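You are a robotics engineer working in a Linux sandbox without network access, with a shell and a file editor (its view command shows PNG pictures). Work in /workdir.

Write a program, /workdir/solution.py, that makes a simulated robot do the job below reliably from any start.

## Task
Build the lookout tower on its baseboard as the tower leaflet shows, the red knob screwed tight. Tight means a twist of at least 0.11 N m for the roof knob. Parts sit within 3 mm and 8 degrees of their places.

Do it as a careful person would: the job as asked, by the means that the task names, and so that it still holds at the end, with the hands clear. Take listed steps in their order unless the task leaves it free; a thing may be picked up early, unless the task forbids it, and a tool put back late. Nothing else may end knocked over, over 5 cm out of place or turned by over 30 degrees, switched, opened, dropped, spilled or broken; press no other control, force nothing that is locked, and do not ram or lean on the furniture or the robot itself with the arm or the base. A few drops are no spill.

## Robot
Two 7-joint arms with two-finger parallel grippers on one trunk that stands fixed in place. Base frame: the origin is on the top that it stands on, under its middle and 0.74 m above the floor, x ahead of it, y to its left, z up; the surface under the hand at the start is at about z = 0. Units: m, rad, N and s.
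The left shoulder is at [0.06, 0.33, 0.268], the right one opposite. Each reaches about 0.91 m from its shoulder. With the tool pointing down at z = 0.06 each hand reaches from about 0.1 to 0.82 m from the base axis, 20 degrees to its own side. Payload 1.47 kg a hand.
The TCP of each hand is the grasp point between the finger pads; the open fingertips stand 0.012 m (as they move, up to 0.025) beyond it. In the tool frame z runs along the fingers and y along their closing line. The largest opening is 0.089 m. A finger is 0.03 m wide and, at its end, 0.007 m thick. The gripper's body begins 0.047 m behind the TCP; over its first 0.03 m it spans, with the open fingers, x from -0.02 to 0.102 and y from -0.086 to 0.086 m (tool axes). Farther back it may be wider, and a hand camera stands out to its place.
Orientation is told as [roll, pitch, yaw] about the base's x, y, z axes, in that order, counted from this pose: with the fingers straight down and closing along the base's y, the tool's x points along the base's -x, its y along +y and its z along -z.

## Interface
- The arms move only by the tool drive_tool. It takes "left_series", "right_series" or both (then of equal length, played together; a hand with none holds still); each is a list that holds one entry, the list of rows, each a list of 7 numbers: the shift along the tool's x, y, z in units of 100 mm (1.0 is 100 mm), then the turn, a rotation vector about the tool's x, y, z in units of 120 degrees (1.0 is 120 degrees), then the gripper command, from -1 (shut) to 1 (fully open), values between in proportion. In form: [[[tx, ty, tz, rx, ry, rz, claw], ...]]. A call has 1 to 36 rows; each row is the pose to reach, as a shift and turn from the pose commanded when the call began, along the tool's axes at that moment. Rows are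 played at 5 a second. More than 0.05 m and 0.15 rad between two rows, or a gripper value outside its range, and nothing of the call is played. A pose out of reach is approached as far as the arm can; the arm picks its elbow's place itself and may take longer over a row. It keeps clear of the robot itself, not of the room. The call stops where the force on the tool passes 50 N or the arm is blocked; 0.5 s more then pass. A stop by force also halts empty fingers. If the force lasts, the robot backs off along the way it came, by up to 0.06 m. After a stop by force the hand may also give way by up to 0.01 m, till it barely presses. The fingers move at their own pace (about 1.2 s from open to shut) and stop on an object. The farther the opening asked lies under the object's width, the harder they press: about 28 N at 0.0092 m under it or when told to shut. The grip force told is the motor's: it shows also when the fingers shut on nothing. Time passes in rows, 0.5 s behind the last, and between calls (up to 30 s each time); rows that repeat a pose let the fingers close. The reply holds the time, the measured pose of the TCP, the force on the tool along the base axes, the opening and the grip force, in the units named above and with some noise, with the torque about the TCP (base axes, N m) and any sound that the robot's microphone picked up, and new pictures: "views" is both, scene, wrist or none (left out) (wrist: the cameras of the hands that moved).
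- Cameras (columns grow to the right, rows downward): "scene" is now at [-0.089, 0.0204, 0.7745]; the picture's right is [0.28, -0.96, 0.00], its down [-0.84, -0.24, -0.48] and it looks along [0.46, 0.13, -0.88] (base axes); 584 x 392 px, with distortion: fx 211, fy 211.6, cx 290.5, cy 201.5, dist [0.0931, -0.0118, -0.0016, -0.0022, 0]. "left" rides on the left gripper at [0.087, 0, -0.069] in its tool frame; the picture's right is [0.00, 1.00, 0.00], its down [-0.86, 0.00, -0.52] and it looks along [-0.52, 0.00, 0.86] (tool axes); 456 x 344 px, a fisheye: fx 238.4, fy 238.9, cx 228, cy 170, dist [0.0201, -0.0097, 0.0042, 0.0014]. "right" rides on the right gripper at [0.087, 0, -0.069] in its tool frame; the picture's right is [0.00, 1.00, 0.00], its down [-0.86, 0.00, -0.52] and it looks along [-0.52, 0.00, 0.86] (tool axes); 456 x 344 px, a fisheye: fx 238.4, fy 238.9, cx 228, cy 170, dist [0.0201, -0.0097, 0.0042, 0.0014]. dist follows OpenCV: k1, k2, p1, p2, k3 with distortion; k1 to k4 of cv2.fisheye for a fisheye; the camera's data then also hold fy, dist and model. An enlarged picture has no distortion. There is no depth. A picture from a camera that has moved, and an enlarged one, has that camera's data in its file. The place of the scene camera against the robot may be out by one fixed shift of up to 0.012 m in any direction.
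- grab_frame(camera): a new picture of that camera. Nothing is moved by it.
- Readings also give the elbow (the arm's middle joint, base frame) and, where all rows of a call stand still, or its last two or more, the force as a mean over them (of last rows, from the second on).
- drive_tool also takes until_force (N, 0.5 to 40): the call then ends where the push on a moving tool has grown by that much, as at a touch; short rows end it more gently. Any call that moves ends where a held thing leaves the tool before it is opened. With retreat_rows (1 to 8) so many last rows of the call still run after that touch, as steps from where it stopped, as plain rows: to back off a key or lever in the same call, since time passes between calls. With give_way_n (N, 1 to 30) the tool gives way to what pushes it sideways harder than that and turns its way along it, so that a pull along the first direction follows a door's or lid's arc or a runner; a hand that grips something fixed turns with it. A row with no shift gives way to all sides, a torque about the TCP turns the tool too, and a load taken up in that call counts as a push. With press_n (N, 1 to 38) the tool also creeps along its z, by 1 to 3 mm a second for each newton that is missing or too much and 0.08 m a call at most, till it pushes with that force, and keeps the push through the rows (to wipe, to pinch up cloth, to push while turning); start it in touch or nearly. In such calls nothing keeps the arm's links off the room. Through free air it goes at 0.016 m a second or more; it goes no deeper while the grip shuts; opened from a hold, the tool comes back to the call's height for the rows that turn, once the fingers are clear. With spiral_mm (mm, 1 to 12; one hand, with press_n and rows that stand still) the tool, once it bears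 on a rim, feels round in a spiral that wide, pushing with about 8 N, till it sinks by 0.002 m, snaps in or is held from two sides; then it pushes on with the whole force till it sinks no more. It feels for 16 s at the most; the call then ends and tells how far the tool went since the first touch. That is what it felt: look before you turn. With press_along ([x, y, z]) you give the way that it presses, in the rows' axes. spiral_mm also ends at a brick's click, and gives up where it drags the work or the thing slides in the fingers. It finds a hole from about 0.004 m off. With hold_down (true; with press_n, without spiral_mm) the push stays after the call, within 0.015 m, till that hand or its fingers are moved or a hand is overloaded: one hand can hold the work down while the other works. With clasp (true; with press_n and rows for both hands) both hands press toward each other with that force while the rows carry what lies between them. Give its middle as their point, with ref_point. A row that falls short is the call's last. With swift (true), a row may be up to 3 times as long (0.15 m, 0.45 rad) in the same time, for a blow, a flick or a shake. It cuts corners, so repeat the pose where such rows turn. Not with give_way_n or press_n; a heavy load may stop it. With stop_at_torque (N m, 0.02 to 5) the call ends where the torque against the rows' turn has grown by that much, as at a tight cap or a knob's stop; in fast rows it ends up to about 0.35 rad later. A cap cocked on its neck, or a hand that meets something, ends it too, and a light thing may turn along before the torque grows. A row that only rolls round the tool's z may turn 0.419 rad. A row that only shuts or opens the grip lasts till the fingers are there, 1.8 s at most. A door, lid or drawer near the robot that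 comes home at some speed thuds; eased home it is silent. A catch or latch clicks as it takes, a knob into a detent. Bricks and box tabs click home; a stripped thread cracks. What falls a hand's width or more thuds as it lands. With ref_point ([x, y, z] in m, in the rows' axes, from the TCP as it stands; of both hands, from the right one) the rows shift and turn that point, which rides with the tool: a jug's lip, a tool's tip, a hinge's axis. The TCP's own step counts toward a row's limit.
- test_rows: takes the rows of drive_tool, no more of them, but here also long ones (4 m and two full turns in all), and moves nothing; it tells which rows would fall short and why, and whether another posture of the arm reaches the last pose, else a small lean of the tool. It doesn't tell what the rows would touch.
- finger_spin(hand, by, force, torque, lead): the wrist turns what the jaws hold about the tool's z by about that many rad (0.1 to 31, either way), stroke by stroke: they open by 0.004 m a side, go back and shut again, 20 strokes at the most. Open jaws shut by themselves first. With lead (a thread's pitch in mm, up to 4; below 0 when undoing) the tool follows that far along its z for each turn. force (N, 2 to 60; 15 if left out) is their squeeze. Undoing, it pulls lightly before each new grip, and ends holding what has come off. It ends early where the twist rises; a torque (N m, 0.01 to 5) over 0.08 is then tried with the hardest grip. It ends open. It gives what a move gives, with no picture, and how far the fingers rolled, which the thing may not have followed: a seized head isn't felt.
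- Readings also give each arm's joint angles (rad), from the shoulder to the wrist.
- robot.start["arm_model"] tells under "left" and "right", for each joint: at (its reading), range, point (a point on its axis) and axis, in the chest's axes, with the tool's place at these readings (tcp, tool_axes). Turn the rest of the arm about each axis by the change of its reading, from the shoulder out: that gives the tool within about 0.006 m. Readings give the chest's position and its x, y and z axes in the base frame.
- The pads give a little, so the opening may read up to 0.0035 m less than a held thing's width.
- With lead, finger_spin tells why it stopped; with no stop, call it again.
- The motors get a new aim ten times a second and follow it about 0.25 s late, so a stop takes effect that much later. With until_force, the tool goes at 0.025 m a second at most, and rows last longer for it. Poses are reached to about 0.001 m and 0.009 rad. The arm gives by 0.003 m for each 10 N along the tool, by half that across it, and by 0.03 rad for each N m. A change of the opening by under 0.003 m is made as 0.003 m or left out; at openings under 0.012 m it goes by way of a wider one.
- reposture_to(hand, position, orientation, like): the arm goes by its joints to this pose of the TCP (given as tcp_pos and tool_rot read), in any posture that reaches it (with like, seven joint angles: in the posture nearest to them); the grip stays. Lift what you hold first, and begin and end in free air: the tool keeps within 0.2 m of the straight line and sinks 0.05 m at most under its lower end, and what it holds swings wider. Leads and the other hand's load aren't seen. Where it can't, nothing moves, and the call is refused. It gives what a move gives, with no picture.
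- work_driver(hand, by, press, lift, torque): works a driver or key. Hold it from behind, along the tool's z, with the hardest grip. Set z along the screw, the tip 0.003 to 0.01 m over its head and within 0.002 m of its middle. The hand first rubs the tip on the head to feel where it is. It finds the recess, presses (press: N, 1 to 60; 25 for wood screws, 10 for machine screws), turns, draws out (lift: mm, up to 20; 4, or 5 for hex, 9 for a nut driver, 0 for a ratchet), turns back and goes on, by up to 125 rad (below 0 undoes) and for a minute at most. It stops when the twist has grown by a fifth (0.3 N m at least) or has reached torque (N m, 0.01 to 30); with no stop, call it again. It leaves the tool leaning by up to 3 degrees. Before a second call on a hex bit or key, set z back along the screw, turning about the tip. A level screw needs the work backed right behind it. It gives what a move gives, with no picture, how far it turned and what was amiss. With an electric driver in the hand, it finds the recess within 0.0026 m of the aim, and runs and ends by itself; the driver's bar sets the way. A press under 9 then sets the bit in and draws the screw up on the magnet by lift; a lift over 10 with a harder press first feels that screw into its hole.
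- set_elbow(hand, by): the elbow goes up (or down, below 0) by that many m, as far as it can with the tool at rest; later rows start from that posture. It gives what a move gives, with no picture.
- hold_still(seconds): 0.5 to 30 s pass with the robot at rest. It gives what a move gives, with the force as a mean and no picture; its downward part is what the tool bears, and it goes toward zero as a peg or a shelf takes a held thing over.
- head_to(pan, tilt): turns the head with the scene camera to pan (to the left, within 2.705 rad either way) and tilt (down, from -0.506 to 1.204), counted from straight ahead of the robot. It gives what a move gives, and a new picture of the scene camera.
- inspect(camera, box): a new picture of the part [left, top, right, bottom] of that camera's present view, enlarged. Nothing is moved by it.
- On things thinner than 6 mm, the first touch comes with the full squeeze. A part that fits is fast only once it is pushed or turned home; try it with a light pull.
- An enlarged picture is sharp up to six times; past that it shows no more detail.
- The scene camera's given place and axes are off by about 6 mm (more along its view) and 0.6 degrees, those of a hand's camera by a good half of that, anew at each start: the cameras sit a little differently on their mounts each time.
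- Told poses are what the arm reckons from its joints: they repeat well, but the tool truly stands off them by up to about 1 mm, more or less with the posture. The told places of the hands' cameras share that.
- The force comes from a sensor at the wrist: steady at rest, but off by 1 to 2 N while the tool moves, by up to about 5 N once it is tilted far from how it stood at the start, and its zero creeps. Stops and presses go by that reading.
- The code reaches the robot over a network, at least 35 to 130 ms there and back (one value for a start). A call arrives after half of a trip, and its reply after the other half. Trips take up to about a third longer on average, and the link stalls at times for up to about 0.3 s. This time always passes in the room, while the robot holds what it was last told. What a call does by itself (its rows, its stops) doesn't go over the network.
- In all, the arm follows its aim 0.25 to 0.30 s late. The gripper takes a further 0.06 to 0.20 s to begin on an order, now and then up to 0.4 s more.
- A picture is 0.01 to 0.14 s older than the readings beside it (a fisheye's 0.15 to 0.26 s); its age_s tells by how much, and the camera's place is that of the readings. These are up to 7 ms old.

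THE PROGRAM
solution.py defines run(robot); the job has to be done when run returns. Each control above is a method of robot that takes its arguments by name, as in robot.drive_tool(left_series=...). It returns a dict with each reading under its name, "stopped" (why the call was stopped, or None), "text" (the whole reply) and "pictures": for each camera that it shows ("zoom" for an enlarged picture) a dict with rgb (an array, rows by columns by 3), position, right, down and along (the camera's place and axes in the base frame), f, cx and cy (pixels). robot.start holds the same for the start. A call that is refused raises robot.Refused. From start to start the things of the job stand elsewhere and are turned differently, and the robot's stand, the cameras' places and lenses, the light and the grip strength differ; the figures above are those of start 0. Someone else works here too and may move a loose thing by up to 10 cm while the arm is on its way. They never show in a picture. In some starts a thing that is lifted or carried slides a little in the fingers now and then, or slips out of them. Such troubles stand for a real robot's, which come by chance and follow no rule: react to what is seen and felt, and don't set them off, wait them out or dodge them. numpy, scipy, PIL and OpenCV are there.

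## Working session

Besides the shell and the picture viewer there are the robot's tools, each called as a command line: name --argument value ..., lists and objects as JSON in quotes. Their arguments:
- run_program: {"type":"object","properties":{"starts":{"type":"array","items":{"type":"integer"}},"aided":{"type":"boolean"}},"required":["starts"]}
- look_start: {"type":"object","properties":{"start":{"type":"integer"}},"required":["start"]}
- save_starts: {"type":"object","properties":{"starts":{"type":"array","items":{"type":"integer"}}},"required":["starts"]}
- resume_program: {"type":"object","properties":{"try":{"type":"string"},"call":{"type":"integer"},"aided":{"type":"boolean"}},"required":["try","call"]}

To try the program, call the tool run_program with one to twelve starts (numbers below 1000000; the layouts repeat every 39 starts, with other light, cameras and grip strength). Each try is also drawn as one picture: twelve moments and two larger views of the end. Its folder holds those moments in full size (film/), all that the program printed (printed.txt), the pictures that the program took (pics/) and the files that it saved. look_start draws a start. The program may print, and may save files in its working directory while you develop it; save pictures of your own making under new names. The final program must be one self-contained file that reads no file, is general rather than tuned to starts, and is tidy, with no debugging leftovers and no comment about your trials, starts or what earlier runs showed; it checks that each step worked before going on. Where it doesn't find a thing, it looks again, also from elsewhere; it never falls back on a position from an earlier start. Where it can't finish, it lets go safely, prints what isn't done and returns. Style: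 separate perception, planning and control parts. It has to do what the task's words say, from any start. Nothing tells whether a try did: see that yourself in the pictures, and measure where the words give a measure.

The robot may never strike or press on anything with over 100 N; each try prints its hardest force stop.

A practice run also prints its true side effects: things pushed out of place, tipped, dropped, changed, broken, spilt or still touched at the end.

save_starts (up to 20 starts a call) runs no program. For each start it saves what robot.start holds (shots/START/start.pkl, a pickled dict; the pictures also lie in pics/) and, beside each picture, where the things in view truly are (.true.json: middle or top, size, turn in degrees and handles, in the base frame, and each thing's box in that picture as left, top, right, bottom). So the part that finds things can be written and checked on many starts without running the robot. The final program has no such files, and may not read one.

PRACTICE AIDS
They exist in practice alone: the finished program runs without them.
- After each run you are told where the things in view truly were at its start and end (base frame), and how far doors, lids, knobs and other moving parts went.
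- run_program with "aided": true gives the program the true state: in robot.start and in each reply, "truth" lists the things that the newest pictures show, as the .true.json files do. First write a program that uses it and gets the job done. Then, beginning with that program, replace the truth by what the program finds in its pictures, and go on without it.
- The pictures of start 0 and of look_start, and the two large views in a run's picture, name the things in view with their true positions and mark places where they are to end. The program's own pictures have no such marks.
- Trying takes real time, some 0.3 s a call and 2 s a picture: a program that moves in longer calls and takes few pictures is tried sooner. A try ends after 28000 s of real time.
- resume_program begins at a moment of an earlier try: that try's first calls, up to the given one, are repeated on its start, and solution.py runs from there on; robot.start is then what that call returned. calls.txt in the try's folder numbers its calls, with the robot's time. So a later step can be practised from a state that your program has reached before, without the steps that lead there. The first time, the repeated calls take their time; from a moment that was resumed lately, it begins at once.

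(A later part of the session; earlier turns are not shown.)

```bash
cd /workdir && cat dev/p70_job.py
```

```text
# ======================================================================================
# The job
# ======================================================================================

class Scout:
    """Takes the hands' cameras round to keep the picture of the table true."""

    ZONES = {'right': 0.92, 'left': 0.28}
    MIDDLE = 0.6

    def __init__(self, world, hands):
        self.world, self.hands, self.stock = world, hands, Stocktaker(world)
        self.hunted_from = collections.defaultdict(list)

    def _zone(self, back):
        return np.array([0.3, self.world.wall - back, 0.02])

    def views_of(self, point, radius, distance, slants, count, earlier=(), aim=None):
        """Pictures of a place by the nearer free hand, and by the other one if that does not get enough."""
        views = []
        for hand in sorted(self.hands.values(), key=lambda hand: np.linalg.norm(hand.tool[:2, 3] - point[:2])):
            if len(views) < count and not hand.load:
                eyes = [*earlier, *(view.eye for view in views)]
                views += hand.look_around(point, radius, distance, slants, count - len(views), eyes, aim)
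        return views

    def _calibrate(self, hand):
        """Finds the baseboard with one hand's camera and learns from it how that camera sits."""
        middle, eyes = self._zone(self.MIDDLE), []
        for _ in range(4):
            wide = hand.look_around(middle, 0.24, 0.4, (0.3,), 1, eyes)
            eyes += [view.eye for view in wide]
            if not (wide and learn_table_tint(wide[0])):
                continue
            sureness, place = search(BASEBOARD, wide, self.stock.spots(middle, 0.22))
            if sureness > FAIR:
                close = hand.look_around(apply(place, BASEBOARD.shape.middle), 0.13, 0.3, (0.2, 0.45, 0.7), 4, eyes[-1:])
                sureness, place = self.stock.calibrate(hand.device, place, wide + close)
                note('calibrated', hand.side, round(sureness, 2), place[:3, 3], np.degrees(yaw_of(place)))
                if sureness > SURE:
                    return yawed([*place[:2, 3], 0], yaw_of(place)), wide
        raise Trouble('the baseboard is not to be seen')

    def survey(self):
        """Finds the baseboard, the furniture and the parts."""
        views = []
        for side, back in self.ZONES.items():
            place, wide = self._calibrate(self.hands[side])
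            views += wide + self.hands[side].look_around(self._zone(back), 0.27, 0.42, (0.3, 0.5), 4)
        self.world.tower = Tower(Thing(BASEBOARD, place))
        self.world.parts.append(self.world.tower.baseboard)
        self.stock.find_furniture(views)
        self.stock.take_stock(views, self.stock.spots())
        self.hunt()

    def hunt(self, near=(0, 0)):
        """Looks all over the table, from ever new sides, while parts are missing."""
        zones = sorted((self.MIDDLE, *self.ZONES.values()), key=lambda back: abs(self._zone(back)[1] - near[1]))
        for slants, back in itertools.product(((0.2, 0.45), (0.35, 0.7)), zones):
            if self.world.missing:
                note('hunt', [part.name for part in self.world.missing])
                views = self.views_of(self._zone(back), 0.3, 0.42, slants, 4, self.hunted_from[back][-8:])
                self.hunted_from[back] += [view.eye for view in views]
                self.stock.take_stock(views, self.stock.spots(self._zone(back), 0.36))

    def review(self, point):
        """Looks afresh at the loose parts near a point."""
        point = np.array([*point[:2], 0.02])
        views = self.views_of(point, 0.19, 0.33, (0.25, 0.55), 3)
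        self.stock.take_stock(views, self.stock.spots(point, 0.17))
        note('review', point, [part.name for part in self.world.missing])

    def examine(self, thing):
        """Measures a part from close by, and tells whether it is there."""
        views = self.views_of(thing.middle, thing.part.shape.radius + 0.025, 0.27, (0.3, 0.6), 3, aim=thing)
        thing.examined = True
        return self.stock.refine(thing, views)

    def find_tower(self):
        """Finds the tower again after it has been shifted."""
        tower, eyes = self.world.tower, []
        for _ in range(2):
            views = self.views_of(tower.place[:3, 3], 0.24, 0.42, (0.25, 0.5), 4, eyes)
            eyes += [view.eye for view in views]
            if self.stock.follow_tower(views) or self.stock.find_tower(views):
                return
        raise Trouble('the tower is not to be seen')

    def _tower_views(self):
        tower = self.world.tower
        top = max(thing.middle[2] for thing in tower.things)
        return self.views_of(apply(tower.place, [0, 0, top / 2 + 0.01]), 0.11 + top / 5, 0.33, (0.6, 0.9), 3)

    def check_tower(self):
        """Looks at the tower from all round; parts that are not on their seats count as loose again."""
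        tower = self.world.tower
        views = self._tower_views()
        if not self.stock.follow_tower(views):
            self.find_tower()
            views = self._tower_views()
        for step in reversed(list(tower.built)):
            if (self.stock.offset_from_seat(step, views) or 0.0) > TOLERANCE:
                self.world.forget(tower.built.pop(step))
            elif step.part in (PLATFORM, ROOM, ROOF, KNOB):
                break
        for part in self.world.missing:
            self.stock.find(part, views, tower.perches(), SURE)
        tower.in_doubt = False

    def clear_doubts(self):
        """Looks again wherever the picture of the table may be wrong."""
        places, point = self.world.places_in_doubt, None
        if self.world.tower.in_doubt:
            self.check_tower()
        while places:
            point = places[0]
            self.review(point)
            places[:] = [place for place in places if np.linalg.norm(place[:2] - point[:2]) > 0.06]
        if point is not None:
            self.hunt(point)


class Fitter:
    """Takes parts up, puts them down and fits them on the tower."""

    HOVER = 5 * MM
    HOME = 2.2 * MM
    KNOB_LEAD = 1.5
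    KNOB_TORQUE = 0.16

    def __init__(self, world):
        self.world, self.stock = world, Stocktaker(world)

    def _arrive(self, hand, hold, skip=()):
        """Goes to the top of a hold and looks whether anything has been moved down there. Gives that view."""
        hand.enter(hold)
        view = hand.look(hold.place[:3, 3], 0.25)
        if not self.stock.all_in_place(view, hold.place[:3, 3], list(skip), hand.load_covers):
            raise Trouble('something has been moved')
        return view

    def take(self, hand, thing, hold):
        """Grasps a loose part, looking on the way down whether it is still there, and lifts it."""
        def follow(view):
            if not self.stock.follow(thing, view):
                raise Trouble(f'the {thing.part.name} is not where it was')
            return thing.place @ side_up @ hold.grasp.tool

        side_up = inverse(thing.place) @ hold.place
        hand.withdraw()
        hand.set_opening(hold.opening)
        goal = follow(self._arrive(hand, hold, [thing]))
        hand.glide([shifted(goal, shift) for shift in hold.way[4:][::-1]])
        goal = follow(hand.look(thing.middle, thing.part.shape.radius + 0.02))
        if hand.feel([shifted(goal, shift) for shift in hold.way[4::-2]], 4 * MM, 3 * MM):
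            if apart(hand.tool, goal)[0] > 3 * MM:
                raise Trouble(f'the fingers met something over the {thing.part.name}')
            hand.through([shifted(hand.aim, EZ * 0.8 * MM)])
        if self.world.tower.bears(KNOB_STEP, thing):
            self._unscrew(hand, thing)
        hand.set_opening(0.0)
        note('width', hand.width, hold.grasp.width)
        if not hand.grips(hold.grasp):
            raise Trouble(f'the fingers missed the {thing.part.name}')
        in_tool = inverse(hand.tool) @ thing.place @ side_up
        in_tool[1, 3] -= apply(in_tool, hold.grasp.centre)[1]
        self.world.lift(thing)
        hand.load = Load(thing, hold.grasp.as_held(in_tool))
        hand.withdraw()
        self.sight_load(hand)

    def _unscrew(self, hand, thing):
        """Frees a knob that has not gone home, so that it can be put on anew."""
        in_tool = inverse(hand.tool) @ thing.place
        if not any(hand.unscrew(self.KNOB_LEAD) for _ in range(4)):
            raise Trouble('the knob does not come off')
        thing.place = hand.tool @ in_tool

    def sight_load(self, hand, radius=0.0):
        """Sees how the part lies in the fingers, and gives the view for further use."""
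        shape = hand.load.thing.part.shape
        middle = apply(hand.tool @ hand.load.in_tool, shape.middle * [1, 1, 0.5])
        view = hand.look(middle, max(shape.radius + 0.015, radius))
        self.stock.follow_load(hand.load, hand.tool, view)
        return view

    def put_down(self, hand, hold):
        """Stands the part in the hand on the table."""
        self._arrive(hand, hold)
        hand.glide([shifted(hold.place @ hand.load.grasp.tool, shift) for shift in hold.way[3:][::-1]])
        self.sight_load(hand)
        goal = hold.place @ hand.load.grasp.tool
        hand.glide([shifted(goal, hold.way[2])])
        hand.feel([shifted(goal, -EZ * 6 * MM)], near=8 * MM)
        note('put down', (hand.tool[:3, 3] - goal[:3, 3]) / MM)
        self.world.set_down(hold.place)
        hand.let_go(hold.opening)
        hand.withdraw()

    def set_aside(self, hand, spot):
        """Lowers the part in the hand over a free spot just as it hangs, until it touches, and lets go."""
        middle = apply(hand.tool @ hand.load.in_tool, hand.load.thing.part.shape.middle)
        hand.through([shifted(hand.aim, (spot - middle) * [1, 1, 0])], until_force=7)
        above, hand.visit = hand.aim, None
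        hand.feel([shifted(above, -EZ * above[2, 3])], 4 * MM)
        self.world.lose_held(hand.tool[:3, 3])
        hand.let_go(hand.width + 0.02)
        hand.through([above], until_force=15)

    def _line_up(self, hand, step, side_up):
        """Brings the part just over its pegs or post by sight; gives the tool's pose with the part on its seat."""
        def seated():
            return self.world.tower.seat(step) @ side_up @ hand.load.grasp.tool

        for rise in (0.012, 0.0):
            hand.glide([shifted(seated(), EZ * (step.slide + self.HOVER + rise))])
            if not self.stock.follow_tower([self.sight_load(hand, 0.075)], hand.load_covers):
                raise Trouble('the tower is not where it was')
        hand.glide([shifted(seated(), EZ * (step.slide + self.HOVER))])
        return seated()

    def _push_on(self, hand, step, seated):
        """Lowers the part until it bears; where it catches, presses, then feels round. Tells how far it is from home."""
        def lower():
            home = pose([*hand.aim[:2, 3], seated[2, 3] + step.thread - 8 * MM], hand.aim[:3, :3])
            hand.feel([home], 3 * MM if step.slide > 0.03 else 2 * MM, 10 * MM)
            note('short', step.label, round((hand.tool[2, 3] - seated[2, 3] - step.thread) / MM, 1), (hand.tool[:2, 3] - seated[:2, 3]) / MM)
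            return hand.tool[2, 3] - seated[2, 3] - step.thread

        short, stuck = lower(), 0
        while short > self.HOME and stuck < 2:
            hand.press_down(10, spiral_mm=3.5 * stuck)
            before, short = short, lower()
            stuck = stuck + 1 if short > before - 2 * MM else 0
        return short

    def fit_on(self, hand, step, hold):
        """Puts the part in the hand on its seat and lets go. Tells whether it was felt to get all the way."""
        tower = self.world.tower
        side_up = inverse(tower.seat(step)) @ hold.place
        self._arrive(hand, hold)
        way = [shift for shift in hold.way[::-1] if shift[2] > step.slide + self.HOVER + 0.012]
        hand.glide([shifted(hold.place @ hand.load.grasp.tool, shift) for shift in way])
        for _ in range(3):
            short = self._push_on(hand, step, self._line_up(hand, step, side_up))
            if short < max(step.slide - step.thread - 5 * MM, self.HOME):
                break
            hand.glide([shifted(hand.aim, EZ * 0.012)], 12)
        else:
            raise Trouble(f'the {step.label} does not go on')
        load = hand.load
        self.world.set_down(tower.seat(step) @ side_up)
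        tower.built[step] = load.thing
        if step.thread:
            hand.load = None
            self._screw_down(hand, step, load.grasp)
        hand.let_go(hold.opening)
        hand.withdraw()
        return -4 * MM < short < self.HOME

    def _screw_down(self, hand, step, grasp):
        """Turns the knob until it bears on the roof with the torque asked for."""
        for _ in range(5):
            tight = hand.spin(18.0, self.KNOB_LEAD, self.KNOB_TORQUE)
            note('spin', tight, hand.tool[:3, 3] / MM)
            if tight:
                return
            seat = self.world.tower.seat(step)
            upright = turn_onto(hand.aim[:3, 2], -EZ) @ hand.aim[:3, :3]
            hand.glide([pose([*hand.aim[:2, 3], seat[2, 3] + grasp.tool[2, 3] + 1 * MM], upright)])
        self.world.tower.built.pop(step)
        raise Trouble('the knob does not get tight')

    def seems_seated(self, hand, step):
        """Whether one view from above shows the part just fitted on its seat."""
        views = [hand.look(self.world.tower.built[step].middle, 0.11)]
        offset = self.stock.offset_from_seat(step, views) if self.stock.follow_tower(views) else None
        return offset is not None and offset < TOLERANCE

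    def back_off(self, hand):
        """After trouble: takes the hand up again, with the part if it still has it."""
        if hand.load and not hand.grips(hand.load.grasp):
            self.world.lose_held(hand.tool[:3, 3])
            hand.load = None
        if hand.visit and not hand.load:
            hand.let_go(hand.visit.opening)
        hand.withdraw()


class Job:
    """Builds the tower step by step, and starts afresh from what it sees after any trouble."""

    MOVES_PER_STEP = 12

    def __init__(self, robot):
        rig = Rig(robot)
        scene = View(robot.start['pictures']['scene'], Camera())
        learn_table_tint(scene)
        self.world = World(robot.start, guess_wall(scene))
        self.hands = {side: Hand(rig, self.world, side) for side in SIDES}
        for hand in self.hands.values():
            hand.other = self.hands[hand.pilot.other_side]
            hand.pilot.other_joints = hand.other.joints
        self.scout, self.fitter = Scout(self.world, self.hands), Fitter(self.world)
        self.planner = Planner(self.world, {side: hand.pilot for side, hand in self.hands.items()})

    def _plan(self, step):
        """The next transfer; a part that lies or leans is measured from close by first."""
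        if not any(thing.part is step.part for thing in self.world.loose):
            self.scout.hunt()
        candidates = [thing for thing in self.world.loose if thing.part is step.part]
        for thing in candidates:
            if tilt_of(thing.place) > 0.03 and not thing.examined and not self.scout.examine(thing):
                self.world.forget(thing)
                raise Trouble(f'the {thing.part.name} is not where it was')
        for hand in self.hands.values():
            hand.pilot.other_joints = hand.other.pilot.parking
        transfer = self.planner.plan(step)
        for hand in self.hands.values():
            hand.pilot.other_joints = hand.other.joints
        if transfer is None:
            self.world.places_in_doubt += [thing.middle for thing in candidates]
            raise Trouble(f'no way to take the {step.part.name}' if candidates else f'no {step.part.name} is to be seen')
        note('transfer', step.label, describe(transfer))
        return transfer

    def advance(self, step):
        """Makes one transfer toward this step."""
        tower = self.world.tower
        for thing in self.world.loose:
            if not step.thread and tower.bears(step, thing):
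                tower.built[step] = thing
                return
        transfer = self._plan(step)
        hand, thing, hold = self.hands[transfer.side], transfer.thing, transfer.pick
        try:
            self.fitter.take(hand, thing, hold)
            hold = transfer.put
            if thing.part.mismatch(hand.load.in_tool, inverse(hold.grasp.tool)) > 6 * MM:
                other_hold = self.planner.hold_for(hand.side, hand.load, hold.place, transfer.final)
                if other_hold is None:
                    raise Trouble(f'the {thing.part.name} has shifted in the fingers')
                hold = other_hold
            if transfer.final:
                tower.in_doubt = True
                seated = self.fitter.fit_on(hand, step, hold) and self.fitter.seems_seated(hand, step)
                tower.in_doubt = not (seated and tower.steps_left)
            else:
                self.fitter.put_down(hand, hold)
        except Trouble:
            hand.pilot.mishaps.append(hold.tool)
            self.world.places_in_doubt.append(hold.place[:3, 3])
            raise

    def unload(self, hand, in_order=True):
        """Gets rid of a part that is still in the hand: stood up in order if there is a way, else as it hangs."""
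        self.fitter.sight_load(hand)
        hold = in_order and self.planner.rest_for(hand.side, hand.load, hand.joints)
        if hold:
            hand.pilot.mishaps.append(hold.tool)
            self.fitter.put_down(hand, hold)
            hand.pilot.mishaps.pop()
        else:
            self.fitter.set_aside(hand, (self.planner.free_spots(hand.load.thing, 1) or [hand.tool[:3, 3]])[0])

    def recover(self):
        """Brings the hands up and empty, and looks again at whatever is in doubt."""
        for hand in self.hands.values():
            self.fitter.back_off(hand)
        for hand in self.hands.values():
            self.scout.clear_doubts()
            if hand.load:
                self.unload(hand)
        self.scout.clear_doubts()

    def build(self):
        self.scout.survey()
        tower, moves = self.world.tower, collections.Counter()
        while tower.steps_left or tower.in_doubt:
            step = (tower.steps_left or STEPS[-1:])[0]
            moves[step] += 1
            if moves[step] > self.MOVES_PER_STEP:
                raise Trouble(f'the {step.label} could not be fitted')
            try:
                self.recover()
                if tower.steps_left:
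                    self.advance(tower.steps_left[0])
            except Trouble as trouble:
                print(f'{step.label}: {trouble}')
                note('TROUBLE', step.label, trouble)

    def finish(self):
        """Lets go of everything, takes the hands away and says what is not done."""
        for hand, in_order in itertools.product(self.hands.values(), (True, False)):
            try:
                self.fitter.back_off(hand)
                if hand.load:
                    self.unload(hand, in_order)
                hand.park()
            except Trouble as trouble:
                print(f'While clearing the {hand.side} hand: {trouble}')
        left = self.world.tower.steps_left if self.world.tower else STEPS
        print('Not done: ' + ', '.join(step.label for step in left) if left else 'The tower is built.')


def run(robot):
    job = Job(robot)
    try:
        job.build()
    except Trouble as trouble:
        print(f'Giving up: {trouble}')
    job.finish()
```

```bash
cd /workdir && cat dev/p45_grasp.py dev/p18_tower.py
```

```text
class Hold:
    """How one hand meets a part at one place. `way` holds the shifts that lead up from there to the posture `high`."""

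    def __init__(self, grasp, place, opening, way, high, cost):
        self.grasp, self.place, self.opening = grasp, place, opening
        self.way, self.high, self.cost = way, high, cost

    @property
    def tool(self):
        return self.place @ self.grasp.tool


class Site:
    """A part at one place, and the holds that one arm has on it there. `slack` is taken off the safety margins."""

    RISES = np.concatenate([np.arange(0, 40, 8), np.arange(40, 150, 15), np.arange(160, 321, 20)]) * MM

    def __init__(self, pilot, thing, place, skip=(), seat=False, slack=0.0):
        self.pilot, self.world, self.thing = pilot, pilot.world, thing
        self.skip, self.seat, self.slack = [thing, *skip], seat, slack
        self.standing = Thing(thing.part, place)
        if thing.part.round and 0.1 < tilt_of(place) < 3.0:
            across = unit(np.cross(EZ, place[:3, 2]))
            place = pose(place[:3, 3], np.column_stack([across, np.cross(place[:3, 2], across), place[:3, 2]]))
        self.places = place @ thing.part.turns
        self.known = {}

    def ways(self):
        """The shifts by which the hand may leave: straight up, or up and toward the side with the most room.

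        Seats are left straight up, but for the ladder's, which is left outward past the platform's edge.
        """
        def way(sidestep, span):
            return np.outer(self.RISES, EZ) + np.outer(np.clip((self.RISES - 16 * MM) / span, 0, 1), sidestep)

        if self.seat:
            return [way(-0.025 * self.standing.place[:3, 1] * (self.thing.part is LADDER), 16 * MM)]
        sides = np.array([heading(angle) for angle in np.arange(16) * np.pi / 8])
        probes = self.standing.middle + 0.06 * sides[:, None] + np.outer([0.05, 0.13, 0.21], EZ)
        room = self.world.gaps(probes, 0.15, self.skip)[:, 1:].min(1)
        return [way(np.zeros(3), 1.0), way(0.08 * sides[room.argmax()], 84 * MM)]

    def _room(self, tools, width, with_part):
        """The gripper's gap over the floor and its gap from all else; the floor is known best."""
        centres, radii = gripper_balls(round(width / MM))
        centres = carried(tools, centres)
        gaps = self.world.gaps(centres, radii, self.skip)
        around = gaps[:, 1:].min(1) + self.slack
        if with_part:
            around = np.minimum(around, self.standing.gaps(centres, radii).min(1) + 1.0 * MM)
        return gaps[:, 0], around

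    def _opening(self, risen, grasp):
        """The opening with which the fingers pass the part and its neighbours best, and the room then left."""
        options = []
        for extra in (0.028, 0.018, 0.011, 0.007):
            opening = min(grasp.width + extra, MAX_OPENING)
            floor, around = self._room(risen[:15], opening, True)
            options.append((min(around.min(), 9 * MM) if floor.min() > 0.8 * MM else -1.0, opening))
            if options[-1][0] >= 9 * MM:
                break
        return max(options)

    def _top(self, risen, joints, grasp):
        """How far up along risen the hand has to go before it can travel, its posture there, and the cost if that is low."""
        load = Load(self.thing, grasp)
        postures, reached = self.pilot.arm.solve(risen, seeds=joints)
        links = np.where(reached, self.pilot.link_gaps(postures).min(1), -1)
        gaps = self.pilot.hand_gaps(risen, grasp.width, load, self.skip)
        room, headroom = gaps[:, :-1].min(1), gaps[:, -1]
        passable = np.cumprod((links > 0.006) & (room > min(room[0], 0) - 1.5 * MM)) > 0
        free = np.flatnonzero(passable & (room > 0.6 * AIR) & (self.RISES > 0.045))
        if not len(free):
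            return None, None, np.inf
        lack = np.maximum(AIR + 0.005 - np.minimum(headroom, room)[free], 0)
        top = free[np.argmin(lack)]
        return top, postures[top], 6 * lack.min()

    def hold(self, grasp):
        """The best hold with this grasp, or None."""
        if grasp not in self.known:
            self.known[grasp] = self._best_hold(grasp)
        return self.known[grasp]

    def _best_hold(self, grasp):
        tools = self.places @ grasp.tool
        cases = np.flatnonzero(tools[:, 2, 2] < 0.1)
        centres, radii = gripper_balls(round(grasp.width / MM))
        cases = cases[(tools[cases, 2, :3] @ centres.T + tools[cases, 2, 3:] - radii).min(1) > 0.8 * MM]
        if not len(cases):
            return None
        floor, around = self._room(tools[cases], grasp.width, False)
        usable = (floor > 0.8 * MM) & (around > 2 * MM)
        if not usable.any():
            return None
        cases, floor = cases[usable], floor[usable]
        joints, costs = self.pilot.postures(tools[cases])
        costs = costs + 0.5 * (1 + tools[cases, 2, 2]) + 150 * np.maximum(2.5 * MM - floor, 0) + self.pilot.wariness(tools[cases])
        best = None
        for k, (detour, way) in itertools.product(np.argsort(costs), enumerate(self.ways)):
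            tool, cost = tools[cases[k]], costs[k] + 0.5 * detour
            if cost >= (best.cost if best else np.inf):
                continue
            risen = np.array([shifted(tool, shift) for shift in way])
            room, opening = self._opening(risen, grasp)
            if room < 2.2 * MM:
                continue
            top, high, lowness = self._top(risen, joints[k], grasp)
            hidden = self.world.blocked_share(apply(tool, CAMERA_IN_TOOL), self.standing.middle, self.standing, self.skip)
            cost += lowness + 0.02 * (9 - room / MM) ** 2 + 2 * hidden * (self.thing.part is LEG)
            if cost < (best.cost if best else np.inf):
                best = Hold(grasp, self.places[cases[k]], opening, way[:top + 1], high, cost)
        return best


class Transfer:
    """One hand takes a part up and puts it down, on its seat or for a new grasp."""

    def __init__(self, side, thing, pick, put, final):
        self.side, self.thing, self.pick, self.put, self.final = side, thing, pick, put, final
        self.cost = pick.cost + put.cost + pick.grasp.cost


class Planner:
    """Chooses the next transfer that brings a part nearer to its seat."""

    GOOD_ENOUGH = 3.0

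    def __init__(self, world, pilots):
        self.world, self.pilots = world, pilots

    def _sites(self, thing, place, **options):
        return {side: Site(pilot, thing, place, **options) for side, pilot in self.pilots.items()}

    def _transfer(self, thing, sources, targets, limit=np.inf):
        """The cheapest transfer between two places that costs less than limit, or None."""
        best = None
        for side in SIDES:
            final = targets[side].seat
            crossing = 2.5 * max(0.0, abs(thing.middle[1] - self.world.arms[side].shoulder[1]) - 0.3)
            for grasp in thing.part.grasps:
                if grasp.cost + crossing >= limit:
                    break
                pick = (grasp.fits or not final) and sources[side].hold(grasp)
                put = pick and grasp.cost + crossing + pick.cost < limit and targets[side].hold(grasp)
                if put:
                    transfer = Transfer(side, thing, pick, put, final)
                    transfer.cost += crossing
                    if transfer.cost < limit and self._passable(transfer):
                        best, limit = transfer, transfer.cost
        return best

    def _passable(self, transfer):
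        pilot, pick = self.pilots[transfer.side], transfer.pick
        return (pilot.route(pilot.parking, pick.high, pick.opening)
                and pilot.route(pick.high, transfer.put.high, pick.grasp.width, Load(transfer.thing, pick.grasp)))

    def free_spots(self, thing, count):
        """Level places with much room around them, apart from each other."""
        world = self.world
        spots = table_points(np.arange(0.14, 0.43, 0.02), np.arange(world.table_edge + 0.15, world.wall - 0.15, 0.02)).reshape(-1, 3)
        spots[:, 2] = world.level_at(spots)
        ring = [heading(angle) * 0.04 for angle in np.arange(8) * np.pi / 4]
        spots = spots[np.all(world.level_at(spots[:, None] + ring) == spots[:, 2:], 1)]
        spots = spots[(world.floor_gaps(spots[:, None] + ring + EZ * 4 * MM, 0.0).min(1) > 2 * MM) & (spots[:, 2] < BOARD_TOP * MM)]
        room = [np.linalg.norm(spots[:, None, :2] - apply(other.place, other.part.shape.skin)[:, :2], axis=2).min(1)
                for other in world.parts + world.leaflets if other is not thing]
        room += [np.linalg.norm(spots[:, :2] - centre[:2], axis=1) - radius
                 for centre, radius in [(np.zeros(3), 0.06)] + [(arm.shoulder, 0.12) for arm in world.arms.values()]]
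        room = np.min(room, 0)
        chosen = []
        for k in np.argsort(0.12 * np.linalg.norm(spots - thing.middle, axis=1) - np.minimum(room, 0.12)):
            if room[k] > 0.035 and all(np.linalg.norm(spots[k] - spot) > 0.075 for spot in chosen):
                chosen.append(spots[k])
        return chosen[:count]

    def _rests(self, thing, tilt):
        part = thing.part
        period = 2 * np.pi if tilt else 2 * np.pi / (part.symmetry or 1e9)
        return [part.resting(spot, yaw, tilt) for spot in self.free_spots(thing, 7) for yaw in np.arange(0, period, np.pi / 6)]

    def _put_down(self, thing, sources, tilt, goals=None):
        """The cheapest transfer to a rest at that tilt, from which the goals are reached if there are any."""
        best, limit = None, np.inf
        if not any(site.hold(grasp) for site in sources.values() for grasp in thing.part.grasps):
            return None
        for tried, rest in enumerate(self._rests(thing, tilt)):
            if limit < self.GOOD_ENOUGH + 0.06 * tried:
                break
            sites = self._sites(thing, rest)
            transfer = self._transfer(thing, sources, sites, limit)
            onward = transfer and goals and self._transfer(thing, sites, goals, limit - transfer.cost)
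            if transfer and (onward or not goals):
                transfer.cost += onward.cost if onward else 0.0
                if transfer.cost < limit:
                    best, limit = transfer, transfer.cost
        return best

    def hold_for(self, side, load, place, final):
        """The hold with which a part that is in the hand already goes to that place, or None."""
        return Site(self.pilots[side], load.thing, place, seat=final).hold(load.grasp)

    def rest_for(self, side, load, joints):
        """A hold with which a part that is in the hand can be put down somewhere, or None."""
        for tilt in load.thing.part.stages:
            holds = filter(None, (self.hold_for(side, load, rest, False) for rest in self._rests(load.thing, tilt)))
            for hold in sorted(holds, key=lambda hold: hold.cost):
                if self.pilots[side].route(joints, hold.high, load.grasp.width, load):
                    return hold
        return None

    def plan(self, step):
        """The next transfer for the step's part, or for a loose part that stands in its way; or None."""
        return next((transfer for slack in (0.0, 4 * MM) for transfer in self._options(step, slack) if transfer), None)

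    def _options(self, step, slack):
        """Straight to the seat; stood up for a new grasp; another part cleared away; laid down for a new grasp."""
        loose, seat = self.world.loose, self.world.tower.seat(step)
        sources = {thing: self._sites(thing, thing.place, slack=slack) for thing in loose}
        seats = {thing: self._sites(thing, seat, seat=True) for thing in loose if thing.part is step.part}
        direct = (self._transfer(thing, sources[thing], seats[thing]) for thing in seats)
        yield min(filter(None, direct), key=lambda transfer: transfer.cost, default=None)
        for thing in seats:
            yield self._put_down(thing, sources[thing], 0, seats[thing])
        for thing, other in itertools.product(seats, loose):
            if other is not thing and self._in_the_way(other, thing, seat):
                yield from (self._put_down(other, sources[other], tilt) for tilt in other.part.stages)
        for thing, tilt in itertools.product(seats, step.part.stages[1:]):
            for upright in self._rests(thing, 0)[:1] * (tilt > 60):
                yield self._put_down(thing, sources[thing], tilt, self._sites(thing, upright))
            yield self._put_down(thing, sources[thing], tilt)
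        for thing in seats:
            yield self._put_down(thing, sources[thing], 0)

    def _in_the_way(self, other, thing, seat):
        """Whether the thing or its seat has no hold, but would have one without the other part."""
        for place, grasps in ((thing.place, thing.part.grasps), (seat, [grasp for grasp in thing.part.grasps if grasp.fits])):
            if np.linalg.norm(other.middle - place[:3, 3]) < 0.2:
                now, without = (any(site.hold(grasp) for site in self._sites(thing, place, skip=skip).values() for grasp in grasps)
                                for skip in ((), [other]))
                if without and not now:
                    return True
        return False


class Step:
    """One part to fit: its seat on the baseboard, how far it slides on, and how much of that is screwed (in mm)."""

    def __init__(self, label, part, seat, slide, thread=0.0):
        self.label, self.part = label, part
        self.seat, self.slide, self.thread = pose(np.array(seat) * MM), slide * MM, thread * MM


TOLERANCE = 2.5 * MM
DECK_LEVEL = BOARD_TOP + LEG_TOP
STEPS = [Step(f'leg {k + 1}', LEG, (a * LEG_SPREAD, TOWER_AXIS + b * LEG_SPREAD, BOARD_TOP), 14) for k, (a, b) in enumerate(QUADRANTS)]
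STEPS += [Step('brace frame', FRAME, (0, TOWER_AXIS, BOARD_TOP + LEG_SHOULDER), 67), Step('platform', PLATFORM, (0, TOWER_AXIS, DECK_LEVEL), 10.5)]
STEPS += [Step(part.name, part, (0, TOWER_AXIS, DECK_LEVEL + height), SCREW_TOP - height, thread) for part, height, thread in
          ((ROOM, DECK, 0), (ROOF, DECK + ROOM_HEIGHT, 0), (KNOB, DECK + ROOM_HEIGHT + ROOF_HEIGHT, 8.5))]
STEPS += [Step('ladder', LADDER, (0, -52.9, BOARD_TOP), 10)]
KNOB_STEP = STEPS[-2]


class Tower:
    """The baseboard and what is built on it so far."""

    def __init__(self, baseboard):
        self.baseboard = baseboard
        self.built = {}
        self.in_doubt = False

    @property
    def place(self):
        return self.baseboard.place

    @property
    def things(self):
        return [self.baseboard, *self.built.values()]

    @property
    def steps_left(self):
        return [step for step in STEPS if step not in self.built]

    @property
    def shape(self):
        shape = Shape()
        for thing in self.things:
            shape.add(thing.part.shape, inverse(self.place) @ thing.place)
        return shape

    def move_to(self, place):
        change = place @ inverse(self.place)
        for thing in self.things:
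            thing.place = change @ thing.place

    def seat(self, step):
        return self.place @ step.seat

    def bears(self, step, thing):
        """Whether a loose part is on the step's seat, or on the thread over it."""
        rise = np.clip(thing.place[2, 3] - self.seat(step)[2, 3], 0, step.thread)
        return thing.part is step.part and step.part.mismatch(thing.place, shifted(self.seat(step), EZ * rise)) < TOLERANCE

    def perches(self):
        """Points on and about the tower on which a part may have stuck or landed."""
        across, up = np.arange(-56, 57, 4) * MM, np.arange(BOARD_TOP * MM, self.shape.bounds[1, 2] + 0.01, 0.005)
        return apply(self.place @ pose(EY * TOWER_AXIS * MM), list(itertools.product(across, across, up)))
```

```bash
cd /workdir && cat dev/p30_stock.py dev/devlog.py dev/load.py dev/show.sh dev/digest.sh
```

```text
FLAT = spread((10, 10, 0.05), (0.03, 0.03, 10))
IN_HAND = spread((2, 1, 1.2), (0.4, 2, 0.4))
CLEAR = 0.55


class Stocktaker:
    """Turns views into things in the world."""

    def __init__(self, world):
        self.world = world

    def spots(self, centre=None, reach=2.0, step=0.004):
        """Points on the table and the boards, all over or near one place."""
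        world = self.world
        spots = table_points(np.arange(0.0, 0.66, step), np.arange(world.table_edge, world.wall, step)).reshape(-1, 3)
        if centre is not None:
            spots = spots[np.linalg.norm(spots[:, :2] - centre[:2], axis=1) < reach]
        spots[:, 2] = world.level_at(spots)
        return spots

    @staticmethod
    def calibrate(device, place, views):
        """Learns a camera's mount from views of the bare baseboard; tells how well they then agree, and its pose."""
        trials = []
        for offset in (0, -5, 5):
            device.mount = pose(EY * offset * MM)
            found = calibrate(device, BASEBOARD.shape, place, views)
            trials.append((support(BASEBOARD.shape, found, views), found, device.mount))
            if trials[-1][0] > 0.8:
                break
        sureness, place, device.mount = max(trials, key=lambda trial: trial[0])
        return sureness, place

    def find_furniture(self, views):
        """The wall and the leaflets."""
        world = self.world
        world.wall, world.wall_doubt = find_wall(views, world.wall), 0.008
        for leaflet in world.leaflets:
            spots = self.spots(leaflet.place[:3, 3], 0.14, 0.01)
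            sureness, place = search(LEAFLET, views, spots[np.abs(spots[:, 0] - 0.59) < 0.04])
            if sureness > FAIR and abs(yaw_of(place)) < 0.3:
                leaflet.place, leaflet.margin = centre_leaflet(views, place), 0.002

    def find_boards(self, views):
        """The two boards on which the parts are laid out, unless they are known and lie as before."""
        world = self.world
        for part, back in ((TRESTLE_BOARD, 0.28), (LOOKOUT_BOARD, 0.92)):
            known = [board.place for board in world.boards if board.part is part]
            if known and (len(facing(views, part.shape, known[0])) < 2 or support(part.shape, known[0], views, blur=1.5 * MM) > 0.45):
                continue
            sureness, place = search(part, views, self.spots(np.array([0.3, world.wall - back]), 0.17, 0.007) * [1, 1, 0])
            note('board', part.name, round(sureness, 2), known and place is not None and place[:2, 3] - known[0][:2, 3])
            if sureness > FAIR:
                place = yawed([*place[:2, 3], 0], wrap(yaw_of(place) + np.pi / 2, np.pi) - np.pi / 2)
                world.boards = [board for board in world.boards if board.part is not part] + [Thing(part, place)]

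    def find(self, part, views, spots, needed=FAIR):
        """Adds that part to the world if the views show one over the spots, away from the things already known."""
        world = self.world
        covers = [thing.cover for thing in world.parts if thing.part is not BASEBOARD]
        sureness, place = search(part, views, spots, covers, lambda middles: world.thing_gaps(middles, 0.0) > -0.008)
        note('find', part.name, round(sureness, 2), place is not None and (place[:3, 3], np.degrees(tilt_of(place))))
        if sureness > needed:
            world.parts.append(Thing(part, place))
            self.refine(world.parts[-1], views)

    def take_stock(self, views, spots):
        """Forgets the loose parts that are no longer where they were, and looks over the spots for all missing ones."""
        self.find_boards(views)
        spots = np.column_stack([spots[:, :2], self.world.level_at(spots)])
        for thing in self.world.loose:
            near = facing(views, thing.part.shape, thing.place)
            if len(near) > 1 and np.linalg.norm(spots[:, :2] - thing.middle[:2], axis=1).min() < 0.01 and not self.refine(thing, near):
                self.world.parts.remove(thing)
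        for part in self.world.missing:
            self.find(part, views, spots)

    def refine(self, thing, views):
        """Fits a loose part to these views, right on the level if it stands there; tells whether they bear it out."""
        shape, covers = thing.part.shape, self.world.covers(thing.middle, [thing])
        views = facing(views, shape, thing.place)
        if not in_sight(shape, thing.place, views, covers):
            return True
        place = fit(shape, thing.place, views, COARSE + FINE[2:], spread(4, 6), covers=covers)
        level = self.world.level_at(place[:3, 3])
        if tilt_of(place) < np.radians(0.6 + 0.04 / shape.radius) and abs(place[2, 3] - level) < 3 * MM:
            place = fit(shape, yawed([*place[:2, 3], level], yaw_of(place)), views, FINE, FLAT, covers=covers)
        if belief(thing.part, place, views, covers) < FAIR - 0.07:
            return False
        corners = apply(place, shape.corners)
        thing.place = shifted(place, EZ * max(0.0, self.world.level_at(corners).min() - corners[:, 2].min()))
        return True

    def follow(self, thing, view):
        """Corrects a loose part's place by one close view; tells whether it is still about where it was."""
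        shape, covers = thing.part.shape, self.world.covers(thing.middle, [thing])
        if not in_sight(shape, thing.place, [view], covers):
            return True
        place = fit(shape, thing.place, [view], COARSE, FLAT, covers=covers)
        note('follow', thing.part.name, (place[:3, 3] - thing.place[:3, 3]) / MM, round(support(shape, place, [view], covers), 2))
        if support(shape, place, [view], covers) < CLEAR or thing.part.mismatch(place, thing.place) > 5 * MM:
            return False
        thing.place = place
        return True

    def all_in_place(self, view, point, skip, covers=()):
        """Whether the view bears out the loose parts and the tower near the point. What it doesn't comes into doubt."""
        world, tower = self.world, self.world.tower

        def gone(shape, place, own):
            hiding = [*covers, *world.covers(apply(place, shape.middle), own + skip)]
            if EdgeSearch(view, shape, place, 0.0, hiding).share < 0.5:
                return False
            note('around', own[0].part.name, round(support(shape, place, [view], hiding, 1.5 * MM), 2))
            return support(shape, place, [view], hiding, 1.5 * MM) < 0.4

        near = [thing for thing in world.loose if thing not in skip and np.linalg.norm(thing.middle - point) < 0.25]
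        strays = [thing for thing in near if gone(thing.part.shape, thing.place, [thing])]
        for thing in strays:
            world.forget(thing)
        shifted_tower = np.linalg.norm(tower.place[:2, 3] - point[:2]) < 0.3 and gone(tower.shape, tower.place, tower.things)
        tower.in_doubt |= shifted_tower
        return not strays and not shifted_tower

    def follow_tower(self, views, covers=()):
        """Corrects the tower's place; tells whether it is still about where it was."""
        tower = self.world.tower
        shape, covers = tower.shape, [*covers, *self.world.covers(tower.place[:3, 3], tower.things)]
        if not in_sight(shape, tower.place, views, covers):
            return True
        place = fit(shape, tower.place, views, COARSE + FINE[2:], FLAT, covers=covers)
        note('tower', (place[:3, 3] - tower.place[:3, 3]) / MM, np.degrees(wrap(yaw_of(place) - yaw_of(tower.place))), round(support(shape, place, views, covers), 2))
        if support(shape, place, views, covers) < CLEAR:
            return False
        tower.move_to(place)
        return True

    def find_tower(self, views):
        """Looks for the tower around its last place, and tells whether the views bear out a new one."""
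        tower = self.world.tower
        last = tower.place
        whole = Part('tower', tower.shape, BASEBOARD.colour, 1)
        covers = self.world.covers(last[:3, 3], tower.things)
        _, place = search(whole, views, self.spots(apply(last, whole.shape.middle), 0.15) * [1, 1, 0], covers)
        if place is not None:
            tower.move_to(yawed([*place[:2, 3], 0], yaw_of(place)))
            if self.follow_tower(views):
                return True
            tower.move_to(last)
        return False

    def offset_from_seat(self, step, views):
        """How far the views show a built part off its seat: inf if it is gone, None if they cannot tell."""
        thing = self.world.tower.built[step]
        shape, covers = thing.part.shape, self.world.covers(thing.middle, [thing])
        if not in_sight(shape, thing.place, views, covers):
            return None
        place = fit(shape, thing.place, views, COARSE + FINE[2:], spread((1, 1, 3), (1, 1, 3)), covers=covers)
        note('seat', step.label, (place[:3, 3] - thing.place[:3, 3]) / MM, round(np.degrees(tilt_of(place)), 1), round(support(shape, place, views, covers), 2))
        if support(shape, place, views, covers) < CLEAR - 0.1:
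            return np.inf
        return float(np.linalg.norm(apply(place, shape.middle) - thing.middle))

    def follow_load(self, load, tool, view):
        """Corrects how a part lies in the fingers, where it can slide and swing only between the pads."""
        shape, pivot = load.thing.part.shape, load.grasp.centre
        covers = [(*cover[:2], 2 * MM) for cover in self.world.covers(tool[:3, 3])]
        if not in_sight(shape, tool @ load.in_tool, [view], covers):
            return

        def fitted(in_tool):
            place = fit(shape, tool @ in_tool, [view], COARSE + FINE[2:], IN_HAND, tool[:3, :3], covers, pivot)
            return support(shape, place, [view], covers), inverse(tool) @ place

        sureness, in_tool = fitted(load.in_tool)
        if sureness < 0.75 or load.thing.part.mismatch(in_tool, load.in_tool) > 3 * MM:
            slides = [nudged(load.in_tool, np.array([x * MM, 0, z * MM, 0, np.radians(swing), 0]), apply(load.in_tool, pivot))
                      for x in (-8, -4, 0, 4, 8) for z in (-4, 0, 4, 8, 12) for swing in (-24, -16, -10, -5, 0, 5, 10, 16, 24)]
            slides.sort(key=lambda slide: -support(shape, tool @ slide, [view], covers, 1.5 * MM))
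            best = max(map(fitted, slides[:6]), key=lambda entry: entry[0])
            if best[0] > sureness + 0.04:
                sureness, in_tool = best
        note('load', round(sureness, 2), (apply(in_tool, pivot) - apply(load.in_tool, pivot)) / MM, np.degrees(turn_vector(in_tool @ inverse(load.in_tool))))
        if sureness > (0.75 if load.thing.part.mismatch(in_tool, load.in_tool) > 3 * MM else CLEAR):
            load.grasp = load.grasp.as_held(in_tool)


# ---------------- dev only ----------------
import pickle, time, traceback
np.set_printoptions(precision=4, suppress=True, linewidth=200)
VIEWS = []
_look = Hand.look
def _logged_look(self, point, radius):
    v = _look(self, point, radius)
    v.tag = f'{len(VIEWS):03d}'; v.side = self.side
    rec = dict(pic=self.rig.readings['pictures']['zoom'], side=self.side, tool=self.tool, width=self.width, point=np.array(point), radius=radius,
               joints={h.side: h.joints for h in (self, self.other)}, mount=self.device.mount.copy(), tint=self.device.table_tint, t=self.rig.readings['t'], truth=self.rig.readings.get('truth'),
               load=None if self.load is None else (self.load.thing.part.name, self.load.in_tool.copy()),
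               parts=[(t.part.name, t.place.copy()) for t in self.world.things])
    VIEWS.append(None)
    pickle.dump(rec, open(f'v{v.tag}.pkl', 'wb'))
    return v
Hand.look = _logged_look
LOG = open('log.txt', 'w', buffering=1)
def _fmt(x):
    if isinstance(x, np.ndarray): return np.array2string(x, precision=3 if np.abs(x).max() < 1 and x.size == 3 and False else 2, separator=',').replace(' ', '')
    if isinstance(x, (float, np.floating)): return f'{x:.4g}'
    return str(x)
def note(*a):
    print(f'#{NCALL[0]}', *map(_fmt, a), file=LOG)
def describe(tr):
    f = lambda h: f"{np.degrees(angle_between(h.tool[:3,2],-EZ)):.0f}deg/{h.opening*1000:.0f}/{h.cost:.1f}"
    return f"{tr.thing.part.name} at {np.round(tr.thing.middle,3)} tilt {np.degrees(tilt_of(tr.thing.place)):.0f} {tr.side} {f(tr.pick)}>{f(tr.put)}{'' if tr.final else ' REST'+str(np.round(tr.put.place[:2,3],2))}"
_call = Rig.call
NCALL = [0]
def _logged_call(self, control, **a):
    NCALL[0] += 1
    try:
        r = _call(self, control, **a)
    except Trouble as e:
        print(f'  #{NCALL[0]} {control} REFUSED {e}', file=LOG); raise
    if control not in ('inspect', 'hold_still', 'grab_frame', 'test_rows'):
        side = a.get('hand') or ('left' if 'left_series' in a else 'right')
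        opts = {k: v for k, v in a.items() if k not in ('hand', 'left_series', 'right_series', 'position', 'orientation', 'like')}
        rows = len(a.get(side + '_series', [[]])[0])
        extra = [l for l in r['text'].split('\n') if l and not l.split(':')[0].startswith(('left_', 'right_', 'chest', 'head', 'left j', 'right j')) and not l.startswith('t:')]
        print(f"    .{NCALL[0]} t={r['t']} {control[:5]} {side[0]} n={rows} {opts or ''} p={r[side+'_tcp_pos']} r={r[side+'_tool_rot']} F={r[side+'_wrist_force']} T={r[side+'_ft_torque']} w={r[side+'_width']}", ' / '.join(extra)[:700], file=LOG)
    return r
Rig.call = _logged_call
_move = Hand._move
def _logged_move(self, control, aim, **a):
    try: return _move(self, control, aim, **a)
    finally:
        if aim is not None: print('        err', _fmt((self.tool[:3, 3] - aim[:3, 3]) / MM), _fmt(np.degrees(turn_vector(self.tool @ inverse(aim)))), file=LOG)
Hand._move = _logged_move
_run = run
def run(robot):
    pickle.dump(robot.start, open('start.pkl', 'wb'))
    t0 = time.process_time()
    try:
        _run(robot)
    except Exception:
        traceback.print_exc(file=LOG); print(traceback.format_exc()[-500:])
    print('calls', NCALL[0], 'pics', len(VIEWS), 'cpu', round(time.process_time() - t0))
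import pickle,glob,sys,os,json,time
for _f in sorted(glob.glob('/workdir/dev/p[0-9]*.py')): exec(compile(open(_f).read(),_f,'exec'))
def things(s):
    out={}
    for c in ('scene','left','right'):
        for t in json.load(open(f'/workdir/shots/{s%39}/pics/000_{c}.true.json'))['things']: out[(t['name'],tuple(t['centre']))]=t
    return list(out.values())
def sheet(ims,cols,out='/tmp/m.png'):
    h=max(i.shape[0] for i in ims); w=max(i.shape[1] for i in ims)
    W=np.zeros((h*-(-len(ims)//cols),w*cols,3),np.uint8)
    for k,i in enumerate(ims): W[h*(k//cols):h*(k//cols)+i.shape[0],w*(k%cols):w*(k%cols)+i.shape[1]]=i
    cv2.imwrite(out,W[:,:,::-1])
def draw(v,items,gamma=0.8,label=None,covers=()):
    im=np.ascontiguousarray((255*(v.rgb/255)**gamma).astype(np.uint8))
    for k,(S,T) in enumerate(items):
        P,_=S.edges_from(apply(inverse(T),v.eye)); W=apply(T,P); W=W[v.open_to(W,covers)]
        for u in v.project(W):
            if abs(u).max()<2000: cv2.circle(im,tuple(int(x*16) for x in u),11,[(0,255,255),(255,0,255),(255,255,0)][k%3],-1,cv2.LINE_AA,4)
    if label: cv2.putText(im,str(label),(3,12),0,0.45,(255,255,0))
    return im
class Run:
    """A saved survey run."""
        s.path=path; s.start=pickle.load(open(path+'/start.pkl','rb'))
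        v=View(s.start['pictures']['scene'],Camera()); learn_table_tint(v); s.scene=v
        s.world=World(s.start,guess_wall(v)); s.dev={h:Camera() for h in SIDES}
        s.recs=[pickle.load(open(f,'rb')) for f in sorted(glob.glob(path+'/v[0-9]*.pkl'))]
        s.views=[s.view(r) for r in s.recs]
    def view(s,r):
        covers=[(gripper_shape(round(r['width']/MM)),r['tool'],1.5*MM)]+[(links_shape(s.world.arms[h],r['joints'][h]),np.eye(4),0.0) for h in SIDES]
        v=View(r['pic'],s.dev[r['side']],covers); v.side=r['side']; return v
def runof(s,pat='*'):
    return sorted(glob.glob(f'/workdir/runs/{pat}_start{s}'))[-1]
NAMES={'tower baseboard':BASEBOARD,'tower leg':LEG,'brace frame':FRAME,'tower platform':PLATFORM,'lookout room':ROOM,'tower roof':ROOF,'roof knob':KNOB,'toy ladder':LADDER,'lookout board':LOOKOUT_BOARD,'trestle board':TRESTLE_BOARD}
def truth(R): return R.start['truth']
def tpose(t):
    p=NAMES[t['name']]; ax=turn(EZ*np.radians(t['yaw']))@turn(EX*np.radians(t['tilt'] if t['tilt']>30 else 0))
    if t['name']=='trestle board': return pose([*t['centre'][:2],0],ax)
    return pose(np.array(t['centre'])-ax@p.shape.middle,ax)
SURVEYS=sorted(glob.glob('/workdir/runs/00[89]_start*'),key=lambda p:int(p.split('start')[1]))
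PARTS={p.name:p for p in (BASEBOARD,*KIT,LOOKOUT_BOARD,TRESTLE_BOARD,LEAFLET)}
def replay(R,k):
    """View k with the mount, tint and world of its moment."""
    r=R.recs[k]; v=R.views[k]; v.device.mount=r['mount']
    if r.get('tint') is not None: v.device.table_tint=r['tint']
    elif v.device.table_tint is None: learn_table_tint([x for x in R.views if x.side==v.side][0])
    ts=[Thing(PARTS[n],P) for n,P in r['parts']]
    R.world.leaflets=[t for t in ts if t.part is LEAFLET]; R.world.boards=[t for t in ts if t.part in (LOOKOUT_BOARD,TRESTLE_BOARD)]
    R.world.parts=[t for t in ts if t.part in (BASEBOARD,*KIT)]
    return r,v
def note(*a): pass
def describe(tr):
    f=lambda h:f"{np.degrees(angle_between(h.tool[:3,2],-EZ)):.0f}°/{h.opening*1000:.0f}/{h.cost:.1f}"
    return f"{tr.thing.part.name[:5]} {tr.side[0]} {f(tr.pick)}>{f(tr.put)}{'' if tr.final else ' REST'+str(np.round(tr.put.place[:2,3],2))+'t%.0f'%np.degrees(tilt_of(tr.put.place))}"
def assemble(w):
    """Makes the tower of a replayed world from what sits on the seats."""
    w.tower=Tower([t for t in w.parts if t.part is BASEBOARD][0])
    for st in STEPS:
        for t in w.parts:
            if t.part is st.part and np.linalg.norm(t.place[:3,3]-w.tower.seat(st)[:3,3])<0.002: w.tower.built[st]=t
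    w.wall_doubt=0.008
    for l in w.leaflets: l.margin=0.002
def planner_of(w):
    P={h:Pilot(w,h) for h in SIDES}
    park={h:P[h].parking for h in SIDES}
    for h in SIDES: P[h].other_joints=park[P[h].other_side]
    return Planner(w,P)
#!/bin/bash
# show.sh run from to : log lines between two call numbers
awk -v a=$2 -v b=$3 '{ if (match($0,/^ *[.#][0-9]+/)) { s=substr($0,RSTART,RLENGTH); gsub(/[^0-9]/,"",s); n=s+0 } if (n>=a && n<=b) print }' /workdir/runs/$1/log.txt | grep -v '   err' | sed -e 's/, /,/g' -e "s/'until_force'/uf/" | cut -c1-${4:-230}
#!/bin/bash
# digest.sh run-prefix : notable events of each start
for d in /workdir/runs/$1*; do echo "== $(basename $d)"
grep -v '^    \.' $d/log.txt | grep -E 'TROUBLE|REST|short|spin True|hunt|Error|REFUSED|^#[0-9]+ find' | awk '/ short /{ s=$(NF-1)+0; if (s<2.2 && s>-3) next } /^#[0-9]+ find/{ if ($1=="#56" || substr($1,2)+0<62) next } {print}' | sed -e 's/transfer //' -e 's/np.float64//g' -e 's/array//' | cut -c1-${2:-150}; done
```

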